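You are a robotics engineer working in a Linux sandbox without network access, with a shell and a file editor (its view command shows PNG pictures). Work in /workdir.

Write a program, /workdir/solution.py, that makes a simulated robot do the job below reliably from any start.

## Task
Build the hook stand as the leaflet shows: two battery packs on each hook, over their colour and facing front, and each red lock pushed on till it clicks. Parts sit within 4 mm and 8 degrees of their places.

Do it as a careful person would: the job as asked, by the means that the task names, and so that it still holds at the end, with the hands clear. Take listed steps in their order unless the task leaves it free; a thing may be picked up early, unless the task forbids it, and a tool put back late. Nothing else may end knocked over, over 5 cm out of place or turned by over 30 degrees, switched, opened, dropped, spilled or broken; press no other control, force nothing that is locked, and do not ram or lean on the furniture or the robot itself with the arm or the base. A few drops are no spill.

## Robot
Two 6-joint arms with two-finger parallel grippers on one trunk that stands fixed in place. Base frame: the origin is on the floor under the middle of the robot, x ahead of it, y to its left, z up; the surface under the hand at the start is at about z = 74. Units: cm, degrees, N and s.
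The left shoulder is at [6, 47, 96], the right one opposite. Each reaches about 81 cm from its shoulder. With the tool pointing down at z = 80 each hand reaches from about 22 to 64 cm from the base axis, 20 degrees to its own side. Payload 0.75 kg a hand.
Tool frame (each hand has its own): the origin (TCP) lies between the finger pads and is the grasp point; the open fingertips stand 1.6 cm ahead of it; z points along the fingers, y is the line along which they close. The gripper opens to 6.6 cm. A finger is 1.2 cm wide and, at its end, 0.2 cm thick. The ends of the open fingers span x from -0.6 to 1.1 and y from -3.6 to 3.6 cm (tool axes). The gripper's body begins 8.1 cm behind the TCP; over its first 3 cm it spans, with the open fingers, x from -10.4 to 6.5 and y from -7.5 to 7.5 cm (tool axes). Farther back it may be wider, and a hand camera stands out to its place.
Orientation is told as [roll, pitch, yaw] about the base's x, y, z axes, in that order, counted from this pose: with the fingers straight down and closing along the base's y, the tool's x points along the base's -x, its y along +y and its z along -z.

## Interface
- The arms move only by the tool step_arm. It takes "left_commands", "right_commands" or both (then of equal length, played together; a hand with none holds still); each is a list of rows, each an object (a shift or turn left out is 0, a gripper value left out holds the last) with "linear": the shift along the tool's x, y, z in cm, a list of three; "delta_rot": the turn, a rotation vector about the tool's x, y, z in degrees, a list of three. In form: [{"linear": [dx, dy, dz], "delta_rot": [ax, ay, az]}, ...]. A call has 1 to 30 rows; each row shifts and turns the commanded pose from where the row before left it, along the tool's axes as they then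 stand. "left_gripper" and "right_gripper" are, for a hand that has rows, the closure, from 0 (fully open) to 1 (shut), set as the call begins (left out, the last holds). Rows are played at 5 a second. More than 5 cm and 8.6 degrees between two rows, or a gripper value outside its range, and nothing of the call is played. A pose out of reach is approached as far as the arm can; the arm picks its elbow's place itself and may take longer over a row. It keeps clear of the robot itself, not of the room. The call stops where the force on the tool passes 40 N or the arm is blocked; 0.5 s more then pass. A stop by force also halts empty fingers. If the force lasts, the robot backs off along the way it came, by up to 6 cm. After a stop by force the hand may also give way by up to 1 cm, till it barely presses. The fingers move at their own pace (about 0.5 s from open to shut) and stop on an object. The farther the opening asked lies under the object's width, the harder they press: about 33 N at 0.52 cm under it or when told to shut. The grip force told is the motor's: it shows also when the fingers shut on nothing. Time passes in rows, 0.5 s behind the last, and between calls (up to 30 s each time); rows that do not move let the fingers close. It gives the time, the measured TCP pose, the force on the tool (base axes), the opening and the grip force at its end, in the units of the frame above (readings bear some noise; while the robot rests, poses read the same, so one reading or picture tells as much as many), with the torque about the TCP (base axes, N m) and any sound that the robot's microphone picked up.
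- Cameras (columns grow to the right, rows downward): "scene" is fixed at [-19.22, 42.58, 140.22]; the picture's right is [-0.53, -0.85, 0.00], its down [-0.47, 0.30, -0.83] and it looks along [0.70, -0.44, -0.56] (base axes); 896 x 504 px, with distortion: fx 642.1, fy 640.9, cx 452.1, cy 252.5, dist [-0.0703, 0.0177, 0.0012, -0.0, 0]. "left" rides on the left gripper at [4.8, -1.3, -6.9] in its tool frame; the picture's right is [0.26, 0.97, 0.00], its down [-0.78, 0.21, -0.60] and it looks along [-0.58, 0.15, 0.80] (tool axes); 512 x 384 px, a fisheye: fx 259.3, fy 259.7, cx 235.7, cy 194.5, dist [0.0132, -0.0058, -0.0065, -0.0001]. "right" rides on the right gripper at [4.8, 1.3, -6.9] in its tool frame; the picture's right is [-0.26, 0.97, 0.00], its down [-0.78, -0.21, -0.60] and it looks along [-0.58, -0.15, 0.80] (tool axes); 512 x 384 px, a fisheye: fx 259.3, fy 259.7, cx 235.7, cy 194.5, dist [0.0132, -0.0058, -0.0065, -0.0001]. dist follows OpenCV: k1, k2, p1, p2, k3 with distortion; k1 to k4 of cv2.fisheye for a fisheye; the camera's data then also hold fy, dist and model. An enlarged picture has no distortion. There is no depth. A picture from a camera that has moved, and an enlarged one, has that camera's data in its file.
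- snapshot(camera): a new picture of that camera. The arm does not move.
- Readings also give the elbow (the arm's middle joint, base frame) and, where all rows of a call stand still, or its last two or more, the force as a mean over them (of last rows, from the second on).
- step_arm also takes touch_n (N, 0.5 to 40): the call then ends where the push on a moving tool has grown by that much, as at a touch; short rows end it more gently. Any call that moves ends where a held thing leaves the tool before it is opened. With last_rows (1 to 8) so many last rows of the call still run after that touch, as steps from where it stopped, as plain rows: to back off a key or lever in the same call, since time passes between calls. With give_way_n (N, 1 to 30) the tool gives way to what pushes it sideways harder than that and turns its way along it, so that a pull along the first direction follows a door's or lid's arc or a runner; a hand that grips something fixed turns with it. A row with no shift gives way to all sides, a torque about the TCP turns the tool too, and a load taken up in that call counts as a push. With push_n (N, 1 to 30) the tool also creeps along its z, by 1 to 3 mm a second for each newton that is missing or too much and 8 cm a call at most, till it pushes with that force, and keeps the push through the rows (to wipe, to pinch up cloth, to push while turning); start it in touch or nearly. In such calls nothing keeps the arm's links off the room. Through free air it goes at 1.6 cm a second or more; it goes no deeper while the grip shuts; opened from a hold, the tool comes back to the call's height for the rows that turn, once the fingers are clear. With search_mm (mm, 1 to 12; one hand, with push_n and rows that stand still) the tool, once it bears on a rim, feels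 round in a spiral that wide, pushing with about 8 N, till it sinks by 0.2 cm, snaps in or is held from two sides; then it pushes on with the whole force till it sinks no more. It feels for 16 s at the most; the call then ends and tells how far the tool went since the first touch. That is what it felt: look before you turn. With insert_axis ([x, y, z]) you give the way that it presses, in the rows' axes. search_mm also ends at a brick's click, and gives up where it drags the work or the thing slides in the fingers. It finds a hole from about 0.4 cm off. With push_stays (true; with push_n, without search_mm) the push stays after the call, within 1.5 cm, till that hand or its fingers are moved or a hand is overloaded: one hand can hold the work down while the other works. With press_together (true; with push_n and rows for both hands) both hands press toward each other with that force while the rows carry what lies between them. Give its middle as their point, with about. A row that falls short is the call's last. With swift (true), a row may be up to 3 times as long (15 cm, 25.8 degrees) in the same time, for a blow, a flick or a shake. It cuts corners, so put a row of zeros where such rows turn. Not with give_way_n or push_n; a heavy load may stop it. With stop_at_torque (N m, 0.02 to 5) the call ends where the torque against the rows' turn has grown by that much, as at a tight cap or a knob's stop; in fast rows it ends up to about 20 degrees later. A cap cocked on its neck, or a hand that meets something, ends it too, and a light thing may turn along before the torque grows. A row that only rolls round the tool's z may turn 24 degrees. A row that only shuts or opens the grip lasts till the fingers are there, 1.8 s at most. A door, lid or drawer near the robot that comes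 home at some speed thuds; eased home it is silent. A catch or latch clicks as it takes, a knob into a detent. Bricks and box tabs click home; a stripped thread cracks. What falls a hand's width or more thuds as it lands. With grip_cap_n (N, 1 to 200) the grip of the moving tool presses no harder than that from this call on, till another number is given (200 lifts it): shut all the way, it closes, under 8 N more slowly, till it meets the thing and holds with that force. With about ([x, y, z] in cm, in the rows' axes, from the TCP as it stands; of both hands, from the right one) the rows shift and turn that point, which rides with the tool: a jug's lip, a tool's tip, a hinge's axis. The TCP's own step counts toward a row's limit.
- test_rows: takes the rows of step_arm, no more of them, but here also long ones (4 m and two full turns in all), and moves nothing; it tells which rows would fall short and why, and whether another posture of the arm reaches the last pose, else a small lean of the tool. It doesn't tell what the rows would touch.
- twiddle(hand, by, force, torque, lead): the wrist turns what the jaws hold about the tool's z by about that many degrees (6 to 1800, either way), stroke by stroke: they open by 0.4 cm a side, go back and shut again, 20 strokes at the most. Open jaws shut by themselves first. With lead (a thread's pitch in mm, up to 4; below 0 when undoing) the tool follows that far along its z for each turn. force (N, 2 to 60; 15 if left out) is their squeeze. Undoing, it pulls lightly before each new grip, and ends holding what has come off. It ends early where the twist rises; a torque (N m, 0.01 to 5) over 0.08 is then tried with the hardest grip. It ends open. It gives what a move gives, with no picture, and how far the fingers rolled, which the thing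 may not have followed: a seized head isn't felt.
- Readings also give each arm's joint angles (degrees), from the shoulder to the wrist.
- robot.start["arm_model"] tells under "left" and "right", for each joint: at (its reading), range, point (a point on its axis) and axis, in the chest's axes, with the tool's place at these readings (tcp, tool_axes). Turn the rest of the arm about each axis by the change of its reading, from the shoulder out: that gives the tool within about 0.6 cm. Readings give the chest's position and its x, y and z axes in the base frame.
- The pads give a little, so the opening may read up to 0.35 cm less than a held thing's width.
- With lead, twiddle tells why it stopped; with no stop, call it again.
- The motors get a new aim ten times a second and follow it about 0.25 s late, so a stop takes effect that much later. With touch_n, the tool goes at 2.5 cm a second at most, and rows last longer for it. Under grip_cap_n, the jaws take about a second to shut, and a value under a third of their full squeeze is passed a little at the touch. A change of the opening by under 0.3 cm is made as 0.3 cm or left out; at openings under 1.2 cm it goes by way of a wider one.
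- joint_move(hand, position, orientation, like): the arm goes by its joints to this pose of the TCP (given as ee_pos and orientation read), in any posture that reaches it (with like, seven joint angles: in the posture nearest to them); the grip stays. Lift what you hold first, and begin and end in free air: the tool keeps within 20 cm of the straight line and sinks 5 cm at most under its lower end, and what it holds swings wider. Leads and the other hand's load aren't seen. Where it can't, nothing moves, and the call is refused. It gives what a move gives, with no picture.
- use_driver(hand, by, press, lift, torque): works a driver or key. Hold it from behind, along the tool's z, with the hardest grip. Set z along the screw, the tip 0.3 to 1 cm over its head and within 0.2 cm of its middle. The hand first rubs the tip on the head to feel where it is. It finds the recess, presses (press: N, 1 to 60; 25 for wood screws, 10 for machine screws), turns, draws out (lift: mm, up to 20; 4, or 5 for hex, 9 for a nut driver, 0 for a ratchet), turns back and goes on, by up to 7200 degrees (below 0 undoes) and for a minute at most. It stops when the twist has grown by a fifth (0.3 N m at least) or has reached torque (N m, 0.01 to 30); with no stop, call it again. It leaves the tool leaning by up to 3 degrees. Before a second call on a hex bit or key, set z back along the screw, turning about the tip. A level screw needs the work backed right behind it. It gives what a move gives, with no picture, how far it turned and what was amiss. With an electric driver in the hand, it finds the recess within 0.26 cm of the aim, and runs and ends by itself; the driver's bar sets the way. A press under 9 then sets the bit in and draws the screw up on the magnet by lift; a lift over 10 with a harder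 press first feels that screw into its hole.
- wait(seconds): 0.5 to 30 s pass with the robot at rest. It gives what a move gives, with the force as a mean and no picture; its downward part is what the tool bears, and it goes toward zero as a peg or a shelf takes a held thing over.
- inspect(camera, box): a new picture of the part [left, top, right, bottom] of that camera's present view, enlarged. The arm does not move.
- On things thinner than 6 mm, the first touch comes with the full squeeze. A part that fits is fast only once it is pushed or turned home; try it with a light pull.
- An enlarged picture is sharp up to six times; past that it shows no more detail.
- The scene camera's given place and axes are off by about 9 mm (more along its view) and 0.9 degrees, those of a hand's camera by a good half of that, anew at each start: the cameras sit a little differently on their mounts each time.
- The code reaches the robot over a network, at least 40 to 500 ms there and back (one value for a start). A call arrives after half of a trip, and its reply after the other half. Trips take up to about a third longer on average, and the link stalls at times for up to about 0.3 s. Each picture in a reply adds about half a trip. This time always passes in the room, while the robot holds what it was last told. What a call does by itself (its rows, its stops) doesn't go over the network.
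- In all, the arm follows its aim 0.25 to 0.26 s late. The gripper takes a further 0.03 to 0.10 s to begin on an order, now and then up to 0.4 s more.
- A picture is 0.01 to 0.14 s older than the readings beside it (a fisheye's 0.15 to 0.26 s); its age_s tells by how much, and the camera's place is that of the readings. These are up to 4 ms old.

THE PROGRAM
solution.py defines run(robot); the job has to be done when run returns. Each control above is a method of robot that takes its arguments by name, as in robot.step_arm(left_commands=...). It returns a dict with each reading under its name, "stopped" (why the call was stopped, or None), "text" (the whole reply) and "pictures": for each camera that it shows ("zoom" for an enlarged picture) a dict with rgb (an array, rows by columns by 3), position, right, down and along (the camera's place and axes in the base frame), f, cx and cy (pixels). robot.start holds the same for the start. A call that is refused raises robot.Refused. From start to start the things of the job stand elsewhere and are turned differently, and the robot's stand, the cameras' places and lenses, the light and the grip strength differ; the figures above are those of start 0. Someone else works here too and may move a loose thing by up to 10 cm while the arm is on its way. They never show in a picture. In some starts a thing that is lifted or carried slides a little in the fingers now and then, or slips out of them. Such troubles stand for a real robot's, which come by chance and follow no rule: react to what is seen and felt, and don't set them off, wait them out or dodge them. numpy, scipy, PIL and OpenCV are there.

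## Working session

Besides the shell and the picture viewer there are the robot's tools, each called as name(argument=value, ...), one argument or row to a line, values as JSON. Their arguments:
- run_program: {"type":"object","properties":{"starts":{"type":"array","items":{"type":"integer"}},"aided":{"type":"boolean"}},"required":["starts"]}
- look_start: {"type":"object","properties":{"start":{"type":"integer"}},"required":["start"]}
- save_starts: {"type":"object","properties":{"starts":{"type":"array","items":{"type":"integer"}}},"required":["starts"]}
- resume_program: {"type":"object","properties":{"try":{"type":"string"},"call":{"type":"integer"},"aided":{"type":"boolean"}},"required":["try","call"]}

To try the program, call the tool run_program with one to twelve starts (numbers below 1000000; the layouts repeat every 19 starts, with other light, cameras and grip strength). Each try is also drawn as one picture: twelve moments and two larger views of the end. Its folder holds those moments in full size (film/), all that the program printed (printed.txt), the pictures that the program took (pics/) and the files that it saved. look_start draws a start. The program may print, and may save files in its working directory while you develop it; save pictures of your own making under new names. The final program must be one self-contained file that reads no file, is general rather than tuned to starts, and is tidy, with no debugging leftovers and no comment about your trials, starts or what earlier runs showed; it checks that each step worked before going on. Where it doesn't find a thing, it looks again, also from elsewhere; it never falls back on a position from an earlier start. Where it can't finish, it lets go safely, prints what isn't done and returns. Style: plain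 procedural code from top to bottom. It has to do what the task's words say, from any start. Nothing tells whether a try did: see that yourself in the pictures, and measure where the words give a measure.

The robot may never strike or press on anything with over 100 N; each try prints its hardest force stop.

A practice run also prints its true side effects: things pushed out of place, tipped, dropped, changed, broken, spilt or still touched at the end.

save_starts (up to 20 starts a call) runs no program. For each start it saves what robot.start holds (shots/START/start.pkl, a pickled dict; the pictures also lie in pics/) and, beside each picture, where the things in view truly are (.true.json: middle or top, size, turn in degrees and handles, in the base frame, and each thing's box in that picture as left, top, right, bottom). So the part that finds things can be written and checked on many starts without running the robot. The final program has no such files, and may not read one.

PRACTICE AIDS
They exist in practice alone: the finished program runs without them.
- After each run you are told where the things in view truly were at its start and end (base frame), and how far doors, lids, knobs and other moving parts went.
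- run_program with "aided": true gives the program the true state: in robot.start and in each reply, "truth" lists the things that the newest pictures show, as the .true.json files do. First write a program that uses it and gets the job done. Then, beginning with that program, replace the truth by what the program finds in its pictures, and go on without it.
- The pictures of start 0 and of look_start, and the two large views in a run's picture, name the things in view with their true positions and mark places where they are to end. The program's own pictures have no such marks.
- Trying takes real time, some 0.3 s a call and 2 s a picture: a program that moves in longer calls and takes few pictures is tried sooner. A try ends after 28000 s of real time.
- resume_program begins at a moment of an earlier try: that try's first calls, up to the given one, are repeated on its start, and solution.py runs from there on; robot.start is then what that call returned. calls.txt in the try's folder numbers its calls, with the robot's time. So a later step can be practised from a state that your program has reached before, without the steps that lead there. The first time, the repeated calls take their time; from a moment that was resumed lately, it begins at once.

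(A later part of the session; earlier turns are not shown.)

```bash
cd /workdir; ls; wc -l src/*.py; cat src/mk.sh; ls runs | tail -20
```

```text
__pycache__
dev
mont.py
pics
runs
shots
solution.py
src
start0
   320 src/a_base.py
   372 src/b_vision.py
   491 src/c_motion.py
     6 src/crop.py
    95 src/d_job.py
   155 src/dbg.py
   298 src/e_steps.py
    28 src/errs.py
   268 src/f_fit.py
   257 src/g_search.py
   131 src/h_run.py
   100 src/mock.py
    49 src/refine.py
    21 src/slides.py
    36 src/view.py
     9 src/x_a.py
    29 src/x_b.py
    23 src/x_c.py
    14 src/x_d.py
    49 src/x_e.py
    38 src/x_f.py
  2789 total
#!/bin/bash
# mk.sh [extra files]: practice build
cd /workdir/src; cat a_base.py b_vision.py c_motion.py d_job.py e_steps.py f_fit.py g_search.py h_run.py "$@" > ../solution.py; python -m py_compile ../solution.py
021_start32
021_start37
022_start20
022_start22
022_start24
022_start27
022_start32
022_start37
023_start39
023_start41
023_start46
023_start47
023_start48
023_start56
mock_start0
mock_start10
mock_start14
mock_start18
mock_start8
mock_start9
```

```bash
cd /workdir
cp -r src dev/src_v4; cd src; ./mk.sh dbg.py; cat dbg.py; cat h_run.py
```

```text
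# ================================================================ practice harness
import pickle, time, os, sys
np.set_printoptions(precision=2, suppress=True, linewidth=200)
DBG = {'calls': 0, 'pic': 0, 'log': [], 't0': time.time(), 'wait': 0.0, 'truth': None, 'clock': 0}


say = print


def print(*a):
    if os.path.basename(sys.argv[0]) in ('view.py', 'refine.py') or sys.argv[0].startswith('/tmp/t'): say(*a)
    else:
        with open('log.txt', 'a') as f: say(*a, file=f)


class Spy:
    def __init__(s, robot):
        s.robot = robot; s.start = robot.start; s.Refused = robot.Refused

    def __getattr__(s, name):
        def call(**kw):
            t = time.time()
            try:
                r = getattr(s.robot, name)(**kw)
            finally:
                DBG['calls'] += 1; DBG['wait'] += time.time() - t
            if r.get('truth'): DBG['truth'] = r['truth']
            DBG['clock'] = r.get('clock', DBG['clock']); DBG['last'] = r
            odd = [l for l in r.get('text', '').split('\n') if l.strip() and not l.startswith(('clock', 'left_', 'right_', 'chest', 'right joints', 'left joints', 'stops so far'))]
            if odd and name != 'inspect' or r.get('stopped'): print('   [call %d %s]' % (DBG['calls'], name), odd)
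            return r
        return call


def stamp(): return '[c%d p%d %.0fs cpu%.0f]' % (DBG['calls'], DBG['pic'], time.time() - DBG['t0'], time.time() - DBG['t0'] - DBG['wait'])


def bare(w):
    nodes = {n: {k: (v['name'] if k == 'kind' else v) for k, v in node.items() if k not in ('shape', 'lens')} for n, node in w['nodes'].items()}
    return pickle.loads(pickle.dumps(dict({k: v for k, v in w.items() if k != 'robot'}, nodes=nodes)))


def restore(w, saved):
    for k, v in saved.items():
        if k not in ('nodes', 'heard'): w[k] = v
    for n, node in saved['nodes'].items():
        w['nodes'][n].pop('lost', None); w['nodes'][n].update({k: v for k, v in node.items() if k != 'kind'})


def checkpoint(w, tag):
    pickle.dump((DBG['calls'], DBG['pic'], bare(w), {n: v['lens'] for n, v in w['nodes'].items() if 'lens' in v}, tag), open('ck_%04d.pkl' % DBG['calls'], 'wb')); print('==', tag, stamp())
    pickle.dump(DBG['events'], open('events.pkl', 'wb'))
    if not os.path.exists('start.pkl'): pickle.dump({k: v for k, v in w['robot'].start.items()}, open('start.pkl', 'wb'))


_take_picture, _measure = take_picture, measure


def take_picture(w, eye, points=None):
    picture = _take_picture(w, eye, points); DBG['pic'] += 1; picture['n'] = DBG['pic']
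    zoom = DBG['last']['pictures']['zoom']
    small = {k: v for k, v in picture.items() if k != 'image'}; small['jpg'] = cv2.imencode('.jpg', zoom['rgb'], [1, 95, cv2.IMWRITE_JPEG_SAMPLING_FACTOR, cv2.IMWRITE_JPEG_SAMPLING_FACTOR_444])[1]
    state = bare(w); state['P'] = state['P'].astype(np.float64)
    os.makedirs('st', exist_ok=True); pickle.dump((small, state, DBG['calls'], DBG['truth']), open('st/%03d.pkl' % DBG['pic'], 'wb'))
    return picture


def measure(w, pictures, names, *a, **k):
    r = _measure(w, pictures, names, *a, **k)
    if r and 'jumped' in r: print('   jump', names[0], 'p%s' % pictures[0].get('n'), r['twist'][0], '%.2f' % r['support'])
    if r: DBG['log'].append('%s%s %d %.2f (%.1f,%.2f,s%.0f)' % (names[0].replace(' pack ', '').replace(' ', ''), '+' * (len(names) > 1) + '!JUMP' * ('jumped' in r), r['points'], r['support'], norm(r['twist'][0, :3]), norm(r['twist'][0, 3:]), r['surprise']))
    return r


_observe = observe


def observe(w, pictures, *a, **k):
    s = _observe(w, pictures, *a, **k)
    if 'robot' in w and isinstance(w['robot'], Spy):
        open('fits.txt', 'a').write('p%s %s: %s\n' % (pictures[0].get('n'), ''.join(p['camera'][0] for p in pictures), '; '.join(DBG['log']))); DBG['log'].clear()
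    return s


DBG['events'], DBG['depth'] = [], 0


def recorded(name):
    inner = globals()[name]

    def slim(v):
        if isinstance(v, list) and v and isinstance(v[0], dict) and 'image' in v[0]: return ('pictures', [p['n'] for p in v])
        if isinstance(v, dict) and 'left_ee_pos' in v: return {k: x for k, x in v.items() if k not in ('pictures', 'truth', 'text')}
        return v

    def outer(w, *a, **k):
        if not DBG['depth'] and isinstance(w.get('robot'), Spy): DBG['events'].append((name, pickle.loads(pickle.dumps([slim(v) for v in a])), k))
        DBG['depth'] += 1
        try:
            return inner(w, *a, **k)
        finally:
            DBG['depth'] -= 1
    globals()[name] = outer


for _name in ('take_readings', 'loosen', 'put', 'attach', 'rename_frame', 'observe', 'measure', 'clamp', 'seat', 'may_have_slid'): recorded(_name)


_play = play
DBG['plays'] = []


def play(w, hand, path, *a, **k):
    arm = w['nodes'][hand]; before = arm['q'].copy(); aim0 = inverse(hand, arm['aim']); zero = arm['zero'].copy()
    r = _play(w, hand, path, *a, **k)
    DBG['plays'].append(dict(hand=hand, call=DBG['calls'], before=before, aim0=aim0, aim=inverse(hand, arm['aim']), path=np.array(path) - zero, after=arm['q'].copy(), free=k.get('free', True), load=held_by(w, hand), force=r[hand + '_contact_force']))
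    if len(DBG['plays']) % 5 == 0: pickle.dump(DBG['plays'], open('plays.pkl', 'wb'))
    return r


def resumed(robot, path):
    class Fake: start = pickle.load(open('/workdir/shots/0/start.pkl', 'rb'))
    w = start_world(Fake); DBG['calls'], DBG['pic'], state, lenses, tag = pickle.load(open(path, 'rb')); restore(w, state)
    for n, lens in lenses.items(): w['nodes'][n]['lens'] = lens
    w['robot'] = Spy(robot); take_readings(w, robot.start)
    return w, tag


_plan = plan


def desc(chain):
    if chain is None: return 'NONE'
    o = []
    for h, g, m in chain:
        o.append('%s pt%s z%s y%s' % (h[0], g['point'].round(1).tolist(), g['tool'][:3, 2].round(1).tolist(), np.abs(g['tool'][:3, 1]).round(1).tolist()) + ('' if m is None else ' @%s' % m[:3, 3].round().tolist()))
    return ' > '.join(o).replace('.0', '').replace(', ', ',').replace('-0,', '0,').replace('-0]', '0]')


def plan(w, name, *a, **k):
    r = _plan(w, name, *a, **k); print('plan', name, '%.1f' % r[0], desc(r[1]), 'width %.2f%s' % (w['nodes'][r[1][0][0]]['width'], ' DARING %.1f' % r[1][0][1]['risk'] if 'risk' in r[1][0][1] else '') if r[1] else '', stamp()); return r


KN = {'bar': 'notched crossbar', 'hook': 'display hook', 'pack': 'battery pack', 'lock': 'stop lock'}
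_search = search


def search(w, name):
    print('search', name, stamp()); _search(w, name)
    node = w['nodes'][name]; P = node['shape']['points']; T = where(w, name); est = carry(T, ((P.min(0) + P.max(0)) / 2)[None])[0]
    c = [t for t in DBG['truth'] or [] if 'kind' in node and t['name'] == KN[node['kind']['name']]]
    t = min(c, key=lambda t: norm(est - t['centre'])) if c else None
    print('found', name, 'on', node['parent'], 'at', est, 'x', T[:3, 0].round(1), 'z', T[:3, 2].round(1), t and ('err', est - t['centre'], t.get('yaw'), t.get('tilt')), stamp())


# ---------------------------------------------------------------- the job

TRIES = 10


def withdraw(w, hand):
    """Draws a hand out of a tight place the way that gives it most room, and takes it to rest or its load to be seen."""
    arm, load = w['nodes'][hand], held_by(w, hand)
    if arm.get('shut') and not load:
        set_grip(w, hand, min(arm['width'] + 1.7, FULL_OPENING))
    T, scene, body = where(w, hand), obstacles(w, hand, [load]), hand_points(hand, arm['width'])
    if not load and arm_room(hand, joints(w, hand)[None], *body, scene)[0] < 1:
        goals = [backed_off(T), pose((0, 0, 4)) @ T, pose((-4, 0, 0)) @ T, pose((-3, 0, 3)) @ T]
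        paths = [inverse(hand, blend(T, goal, 1.0)) for goal in goals]
        rooms = [arm_room(hand, q, *body, scene).mean() if reachable(q, -2).all() else -np.inf for q in paths]
        go_straight(w, hand, goals[np.argmax(rooms)], step=1.0)
    place = showing_place(w, load, [(hand, present_grasp(w, load))], fixtures(w, [load]))[1] if load else None
    if place is None:
        rest(w, hand)
    else:
        travel(w, hand, place @ inv(w['nodes'][load]['T']))


def free_hands(w):
    """Notes what has slipped out of the fingers and takes both hands out of the way."""
    for hand in SIDE:
        load = held_by(w, hand)
        if load and not still_holds(w, hand):
            attach(w, load, 'kit')
            w['nodes'][load].update({'lost': True, 'either way round': True})
    for hand in sorted(SIDE, key=lambda hand: bool(held_by(w, hand))):
        withdraw(w, hand)


def take_stock(w, name):
    """After a setback: makes sure of what the part is to be mounted on, and finds the part itself anew."""
    free_hands(w)
    bases = [STEPS[name][0]]
    while bases[0] in STEPS:
        bases.insert(0, STEPS[bases[0]][0])
    for base in bases:
        if is_lost(w, base) or (look(w, ['scene'], base) or 1) < 0.6:
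            search(w, base)
    search(w, name)


def next_step(w):
    return next((name for name in STEPS if not is_done(w, name)), None)


def do_step(w, name):
    for hand in SIDE:
        if held_by(w, hand) not in (None, name):
            put_down(w, hand)
    for other in STEPS:
        if is_lost(w, other):
            search(w, other)
    node = w['nodes'][name]
    if is_done(w, name):
        return
    node['tamped'] = kind_of(w, name) in ('bar', 'hook') and node['parent'] == STEPS[name][0] and not node.get('tamped')
    if node['tamped']:
        tamp(w, name)
    else:
        mount(w, name)


def review(w):
    """Looks over the finished stand; what is not seen in its place counts as lost."""
    for names in (list(STEPS)[k::4] for k in range(1, 5)):
        points = points_of(w, *names)
        hand = 'left' if points[:, 1].mean() > 0 else 'right'
        rest(w, OTHER[hand])
        eyes = ['scene'] + [hand] * aim_camera(w, hand, points, [np.array([1, 0, 0]), np.array([0, 0, 1])])
        support = observe(w, [take_picture(w, eye, points) for eye in eyes])
        print('review', [(name, round(support.get(name, -1), 2), round(distance_from_home(w, name), 2)) for name in names])
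        for name in names:
            w['nodes'][name]['lost'] = support.get(name, 1) < 0.5


def build(w):
    """Works through the steps, going back to any that has come undone; returns why it had to stop, if it had to."""
    setbacks, doubtful, reviews = dict.fromkeys(STEPS, 0), None, 0
    while True:
        name = doubtful or next_step(w)
        try:
            if doubtful:
                take_stock(w, doubtful)
                doubtful = None
            elif name:
                do_step(w, name)
                checkpoint(w, name)
                reviews = -abs(reviews)
            elif -3 < reviews <= 0:
                reviews = 1 - reviews
                review(w)
            else:
                return None
        except Setback as setback:
            print('SETBACK', setback, stamp(), [w['nodes'][h]['width'] for h in SIDE]); checkpoint(w, 'setback %s' % name)
            if name:
                doubtful, setbacks[name] = name, setbacks[name] + 1 + 2 * ('nowhere' in str(setback))
                if setbacks[name] >= TRIES:
                    return setback


def clear_hands(w):
    for _ in range(3):
        try:
            free_hands(w)
            for hand in SIDE:
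                if held_by(w, hand):
                    put_down(w, hand)
            return
        except Setback as setback:
            print(setback)


def run(robot):
    w = start_world(Spy(robot))
    try:
        survey(w)
        checkpoint(w, 'survey')
        trouble = build(w)
    except Setback as setback:
        trouble = setback
    clear_hands(w)
    left = [name for name in STEPS if not is_done(w, name)]
    say('Not done: %s (%s).' % (', '.join(left), trouble) if left else 'The hook stand is built.', stamp())
```

run_program(
  starts=[9,8,75,3,1,43],
  aided=true,
)

```text
start 9: the program crashed; ended at 1703 s after 1016 calls; force stops 0; side effects: hk lock3 is still touched; hk board is still touched; picture: runs/024_start9/film.png
truly, at the start (base frame, cm): notched crossbar middle [61.3, -9.4, 75.5], turned -89.0 degrees; display hook middle [50.3, -22.2, 79.5], turned -90.0 degrees; battery pack middle [54.3, 39.5, 79.5], turned -90.0 degrees; battery pack middle [43.3, 22.3, 79.5], turned -90.0 degrees; display hook middle [50.3, -28.0, 79.5], turned -90.0 degrees; battery pack middle [54.3, 30.9, 79.5], turned -90.0 degrees; battery pack middle [32.3, 39.5, 79.5], turned -90.0 degrees; display hook middle [50.3, -33.8, 79.5], turned -90.0 degrees; battery pack middle [43.3, 30.9, 79.5], turned -90.0 degrees; battery pack middle [32.3, 22.3, 79.5], turned -90.0 degrees; display hook middle [50.3, -39.6, 79.5], turned -90.0 degrees; battery pack middle [54.3, 22.3, 79.5], turned -90.0 degrees; battery pack middle [43.3, 39.5, 79.5], turned -90.0 degrees; stop lock middle [37.3, -22.2, 75.7], turned -90.0 degrees; stop lock middle [37.3, -28.0, 75.7], turned -90.0 degrees; stop lock middle [37.3, -33.8, 75.7], turned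 -90.0 degrees
truly, at the end (base frame, cm): notched crossbar middle [50.6, 0.1, 90.9], turned -90.0 degrees; display hook middle [46.6, 11.2, 90.8], turned -90.0 degrees; battery pack middle [45.3, 11.2, 86.4], turned -90.0 degrees; battery pack middle [47.5, 11.2, 86.4], turned -90.0 degrees; display hook middle [46.6, 3.7, 90.9], turned -90.0 degrees; battery pack middle [45.1, 3.7, 86.4], turned -90.0 degrees; battery pack middle [47.5, 3.7, 86.4], turned -90.0 degrees; display hook middle [46.6, -3.5, 90.9], turned -90.0 degrees; battery pack middle [45.1, -3.5, 86.4], turned -90.0 degrees; battery pack middle [47.6, -3.5, 86.4], turned -90.0 degrees; display hook middle [46.6, -11.0, 90.8], turned -90.0 degrees; battery pack middle [45.2, -11.0, 86.4], turned -90.0 degrees; battery pack middle [47.6, -11.0, 86.4], turned -90.0 degrees; stop lock middle [41.8, 11.2, 90.2], turned 89.0 degrees; stop lock middle [41.8, 3.7, 90.2], turned 90.0 degrees; stop lock middle [41.8, -3.5, 90.2], turned -90.0 degrees
Traceback (most recent call last):
  File "solution.py", line 2227, in run
    trouble = build(w)
  File "solution.py", line 2194, in build
    do_step(w, name)
    ~~~~~~~^^^^^^^^^
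  File "solution.py", line 2168, in do_step
    mount(w, name)
    ~~~~~^^^^^^^^^
  File "solution.py", line 1828, in mount
    rise = click(w, name)
  File "solution.py", line 1774, in click
    bear_down(w, 'stand', helper, poses, (10, 20, 28))
    ~~~~~~~~~^^^^^^^^^^^^^^^^^^^^^^^^^^^^^^^^^^^^^^^^^
  File "solution.py", line 1478, in bear_down
    push(w, hand, np.array([0, 0, -1.0]), forces, 2.5)
    ~~~~^^^^^^^^^^^^^^^^^^^^^^^^^^^^^^^^^^^^^^^^^^^^^^
  File "solution.py", line 786, in push
    print('   push', hand[0], force, np.array(DBG['last'][hand + '_mean force']), moved, steer)
                                              ~~~~~~~~~~~^^^^^^^^^^^^^^^^^^^^^^
KeyError: 'left_mean force'

start 8: the program ran to its end; ended at 1632 s after 1123 calls; force stops 0; side effects: none; picture: runs/024_start8/film.png
truly, at the start (base frame, cm): notched crossbar middle [33.5, -18.5, 74.8], turned -101.0 degrees; display hook middle [60.3, -32.2, 79.5], turned -90.0 degrees; battery pack middle [64.3, 29.5, 79.5], turned -90.0 degrees; battery pack middle [53.3, 12.3, 79.5], turned -90.0 degrees; display hook middle [60.3, -38.0, 79.5], turned -90.0 degrees; battery pack middle [64.3, 20.9, 79.5], turned -90.0 degrees; battery pack middle [42.3, 29.5, 79.5], turned -90.0 degrees; display hook middle [60.3, -43.8, 79.5], turned -90.0 degrees; battery pack middle [53.3, 20.9, 79.5], turned -90.0 degrees; battery pack middle [42.3, 12.3, 79.5], turned -90.0 degrees; display hook middle [60.3, -49.6, 79.5], turned -90.0 degrees; battery pack middle [64.3, 12.3, 79.5], turned -90.0 degrees; battery pack middle [53.3, 29.5, 79.5], turned -90.0 degrees; stop lock middle [47.3, -32.2, 75.7], turned -90.0 degrees; stop lock middle [47.3, -38.0, 75.7], turned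 -90.0 degrees; stop lock middle [47.3, -43.8, 75.7], turned -90.0 degrees
truly, at the end (base frame, cm): notched crossbar middle [60.5, -9.9, 90.9], turned 90.0 degrees; display hook middle [56.5, 1.1, 90.9], turned -90.0 degrees; battery pack middle [55.2, 1.1, 86.4], turned -90.0 degrees; battery pack middle [57.5, 1.1, 86.4], turned -90.0 degrees; display hook middle [56.5, -6.2, 90.9], turned -90.0 degrees; battery pack middle [55.1, -6.2, 86.4], turned -90.0 degrees; battery pack middle [57.5, -6.2, 86.4], turned -90.0 degrees; display hook middle [56.5, -13.7, 90.9], turned -90.0 degrees; battery pack middle [55.1, -13.7, 86.4], turned -90.0 degrees; battery pack middle [57.5, -13.7, 86.4], turned -90.0 degrees; display hook middle [56.5, -21.1, 90.9], turned -90.0 degrees; battery pack middle [54.8, -21.1, 86.4], turned -90.0 degrees; battery pack middle [57.3, -21.1, 86.4], turned -90.0 degrees; stop lock middle [51.7, 1.1, 90.2], turned -90.0 degrees; stop lock middle [51.7, -6.2, 90.2], turned -90.0 degrees; stop lock middle [51.7, -13.7, 90.2], turned -90.0 degrees
The hook stand is built. [c1123 p544 1555s cpu189]

start 75: the program ran to its end; ended at 2211 s after 1262 calls; force stops 0; side effects: none; picture: runs/024_start75/film.png
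truly, at the start (base frame, cm): notched crossbar middle [41.6, -3.5, 76.3], turned -97.0 degrees; display hook middle [65.3, -17.2, 79.5], turned -90.0 degrees; battery pack middle [69.3, 44.5, 79.5], turned -90.0 degrees; battery pack middle [58.3, 27.3, 79.5], turned -90.0 degrees; display hook middle [65.3, -23.0, 79.5], turned -90.0 degrees; battery pack middle [69.3, 35.9, 79.5], turned -90.0 degrees; battery pack middle [47.3, 44.5, 79.5], turned -90.0 degrees; display hook middle [65.3, -28.8, 79.5], turned -90.0 degrees; battery pack middle [58.3, 35.9, 79.5], turned -90.0 degrees; battery pack middle [47.3, 27.3, 79.5], turned -90.0 degrees; display hook middle [65.3, -34.6, 79.5], turned -90.0 degrees; battery pack middle [69.3, 27.3, 79.5], turned -90.0 degrees; battery pack middle [58.3, 44.5, 79.5], turned -90.0 degrees; stop lock middle [52.3, -17.2, 75.7], turned -90.0 degrees; stop lock middle [52.3, -23.0, 75.7], turned -90.0 degrees; stop lock middle [52.3, -28.8, 75.7], turned -90.0 degrees
truly, at the end (base frame, cm): notched crossbar middle [65.6, 5.1, 90.9], turned -90.0 degrees; display hook middle [61.6, 16.2, 90.9], turned -90.0 degrees; battery pack middle [60.2, 16.2, 86.4], turned -90.0 degrees; battery pack middle [62.6, 16.2, 86.4], turned -90.0 degrees; display hook middle [61.6, 8.9, 90.9], turned -90.0 degrees; battery pack middle [60.2, 8.9, 86.4], turned -90.0 degrees; battery pack middle [62.6, 8.9, 86.4], turned -90.0 degrees; display hook middle [61.6, 1.4, 90.9], turned -90.0 degrees; battery pack middle [60.2, 1.4, 86.4], turned -90.0 degrees; battery pack middle [62.6, 1.4, 86.4], turned -90.0 degrees; display hook middle [61.6, -6.1, 90.9], turned -90.0 degrees; battery pack middle [60.2, -6.1, 86.4], turned -90.0 degrees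; battery pack middle [62.6, -6.1, 86.4], turned -90.0 degrees; stop lock middle [56.8, 16.2, 90.2], turned 90.0 degrees; stop lock middle [56.8, 8.9, 90.2], turned 90.0 degrees; stop lock middle [56.8, 1.4, 90.2], turned -90.0 degrees
The hook stand is built. [c1262 p616 2003s cpu244]

start 3: the program ran to its end; ended at 1787 s after 1131 calls; force stops 0; side effects: none; picture: runs/024_start3/film.png
truly, at the start (base frame, cm): notched crossbar middle [38.7, -15.8, 76.3], turned 93.0 degrees; display hook middle [60.3, -27.2, 79.5], turned -90.0 degrees; battery pack middle [64.3, 34.5, 79.5], turned -90.0 degrees; battery pack middle [53.3, 17.3, 79.5], turned -90.0 degrees; display hook middle [60.3, -33.0, 79.5], turned -90.0 degrees; battery pack middle [64.3, 25.9, 79.5], turned -90.0 degrees; battery pack middle [42.3, 34.5, 79.5], turned -90.0 degrees; display hook middle [60.3, -38.8, 79.5], turned -90.0 degrees; battery pack middle [53.3, 25.9, 79.5], turned -90.0 degrees; battery pack middle [42.3, 17.3, 79.5], turned -90.0 degrees; display hook middle [60.3, -44.6, 79.5], turned -90.0 degrees; battery pack middle [64.3, 17.3, 79.5], turned -90.0 degrees; battery pack middle [53.3, 34.5, 79.5], turned -90.0 degrees; stop lock middle [47.3, -27.2, 75.7], turned -90.0 degrees; stop lock middle [47.3, -33.0, 75.7], turned -90.0 degrees; stop lock middle [47.3, -38.8, 75.7], turned -90.0 degrees
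truly, at the end (base frame, cm): notched crossbar middle [60.6, -4.8, 90.9], turned 90.0 degrees; display hook middle [56.6, 6.2, 90.9], turned -90.0 degrees; battery pack middle [55.3, 6.2, 86.4], turned -90.0 degrees; battery pack middle [57.6, 6.2, 86.4], turned -90.0 degrees; display hook middle [56.6, -1.0, 90.9], turned -90.0 degrees; battery pack middle [55.3, -1.0, 86.4], turned -90.0 degrees; battery pack middle [57.6, -1.0, 86.4], turned -90.0 degrees; display hook middle [56.6, -8.4, 90.9], turned -90.0 degrees; battery pack middle [55.1, -8.4, 86.4], turned -90.0 degrees; battery pack middle [57.5, -8.4, 86.4], turned -90.0 degrees; display hook middle [56.5, -15.8, 90.9], turned -90.0 degrees; battery pack middle [55.2, -15.8, 86.4], turned -90.0 degrees; battery pack middle [57.8, -15.8, 86.4], turned -90.0 degrees; stop lock middle [51.8, 6.2, 90.2], turned 90.0 degrees; stop lock middle [51.8, -1.0, 90.2], turned -90.0 degrees; stop lock middle [51.8, -8.4, 90.2], turned -90.0 degrees
The hook stand is built. [c1131 p555 1696s cpu256]

start 1: the program ran to its end; ended at 1774 s after 1085 calls; force stops 0; side effects: none; picture: runs/024_start1/film.png
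truly, at the start (base frame, cm): notched crossbar middle [35.8, 4.4, 76.3], turned -90.0 degrees; display hook middle [55.2, -12.2, 79.4], turned -90.0 degrees; battery pack middle [59.3, 49.5, 79.5], turned -90.0 degrees; battery pack middle [48.3, 32.3, 79.5], turned -90.0 degrees; display hook middle [55.3, -18.0, 79.5], turned -90.0 degrees; battery pack middle [59.3, 40.9, 79.5], turned -90.0 degrees; battery pack middle [37.3, 49.5, 79.5], turned -90.0 degrees; display hook middle [55.2, -23.8, 79.4], turned -90.0 degrees; battery pack middle [48.3, 40.9, 79.5], turned -90.0 degrees; battery pack middle [37.3, 32.3, 79.5], turned -90.0 degrees; display hook middle [55.3, -29.6, 79.5], turned -90.0 degrees; battery pack middle [59.3, 32.3, 79.5], turned -90.0 degrees; battery pack middle [48.3, 49.5, 79.5], turned -90.0 degrees; stop lock middle [42.3, -12.2, 75.7], turned -90.0 degrees; stop lock middle [42.3, -18.0, 75.7], turned -90.0 degrees; stop lock middle [42.3, -23.8, 75.7], turned -90.0 degrees
truly, at the end (base frame, cm): notched crossbar middle [55.6, 10.0, 90.9], turned -90.0 degrees; display hook middle [51.5, 21.1, 90.9], turned -90.0 degrees; battery pack middle [50.2, 21.1, 86.4], turned -90.0 degrees; battery pack middle [52.6, 21.1, 86.4], turned -90.0 degrees; display hook middle [51.5, 13.8, 90.9], turned -90.0 degrees; battery pack middle [50.2, 13.8, 86.4], turned -90.0 degrees; battery pack middle [52.6, 13.8, 86.4], turned -90.0 degrees; display hook middle [51.5, 6.4, 90.9], turned -90.0 degrees; battery pack middle [50.1, 6.4, 86.4], turned -90.0 degrees; battery pack middle [52.6, 6.4, 86.4], turned -90.0 degrees; display hook middle [51.5, -1.0, 90.9], turned -90.0 degrees; battery pack middle [50.3, -1.0, 86.4], turned -90.0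 degrees; battery pack middle [52.7, -1.0, 86.4], turned -90.0 degrees; stop lock middle [46.8, 21.1, 90.2], turned 90.0 degrees; stop lock middle [46.8, 13.8, 90.2], turned 90.0 degrees; stop lock middle [46.8, 6.4, 90.2], turned 90.0 degrees
The hook stand is built. [c1085 p548 1722s cpu233]

start 43: the program ran to its end; ended at 2341 s after 1270 calls; force stops 0; side effects: none; picture: runs/024_start43/film.png
truly, at the start (base frame, cm): notched crossbar middle [40.8, 5.0, 76.3], turned -90.0 degrees; display hook middle [60.3, -17.2, 79.5], turned -90.0 degrees; battery pack middle [64.3, 44.5, 79.5], turned -90.0 degrees; battery pack middle [53.3, 27.3, 79.5], turned -90.0 degrees; display hook middle [60.3, -23.0, 79.5], turned -90.0 degrees; battery pack middle [64.3, 35.9, 79.5], turned -90.0 degrees; battery pack middle [42.3, 44.5, 79.5], turned -90.0 degrees; display hook middle [60.3, -28.8, 79.5], turned -90.0 degrees; battery pack middle [53.3, 35.9, 79.5], turned -90.0 degrees; battery pack middle [42.3, 27.3, 79.5], turned -90.0 degrees; display hook middle [60.3, -34.6, 79.5], turned -90.0 degrees; battery pack middle [64.3, 27.3, 79.5], turned -90.0 degrees; battery pack middle [53.3, 44.5, 79.5], turned -90.0 degrees; stop lock middle [47.3, -17.2, 75.7], turned -90.0 degrees; stop lock middle [47.3, -23.0, 75.7], turned -90.0 degrees; stop lock middle [47.3, -28.8, 75.7], turned -90.0 degrees
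truly, at the end (base frame, cm): notched crossbar middle [60.6, 5.0, 90.9], turned -90.0 degrees; display hook middle [56.6, 16.1, 90.9], turned -90.0 degrees; battery pack middle [55.3, 16.1, 86.4], turned -90.0 degrees; battery pack middle [57.7, 16.1, 86.4], turned -90.0 degrees; display hook middle [56.6, 8.7, 90.9], turned -90.0 degrees; battery pack middle [55.2, 8.7, 86.4], turned -90.0 degrees; battery pack middle [57.7, 8.7, 86.4], turned -90.0 degrees; display hook middle [56.6, 1.4, 90.9], turned -90.0 degrees; battery pack middle [55.2, 1.4, 86.4], turned -90.0 degrees; battery pack middle [57.7, 1.4, 86.4], turned -90.0 degrees; display hook middle [56.6, -6.0, 90.9], turned -90.0 degrees; battery pack middle [55.2, -6.0, 86.4], turned -90.0 degrees; battery pack middle [57.6, -6.0, 86.4], turned -90.0 degrees; stop lock middle [51.8, 16.1, 90.2], turned 87.0 degrees; stop lock middle [51.8, 8.7, 90.2], turned 90.0 degrees; stop lock middle [51.8, 1.4, 90.2], turned -90.0 degrees
The hook stand is built. [c1270 p624 2064s cpu279]
```

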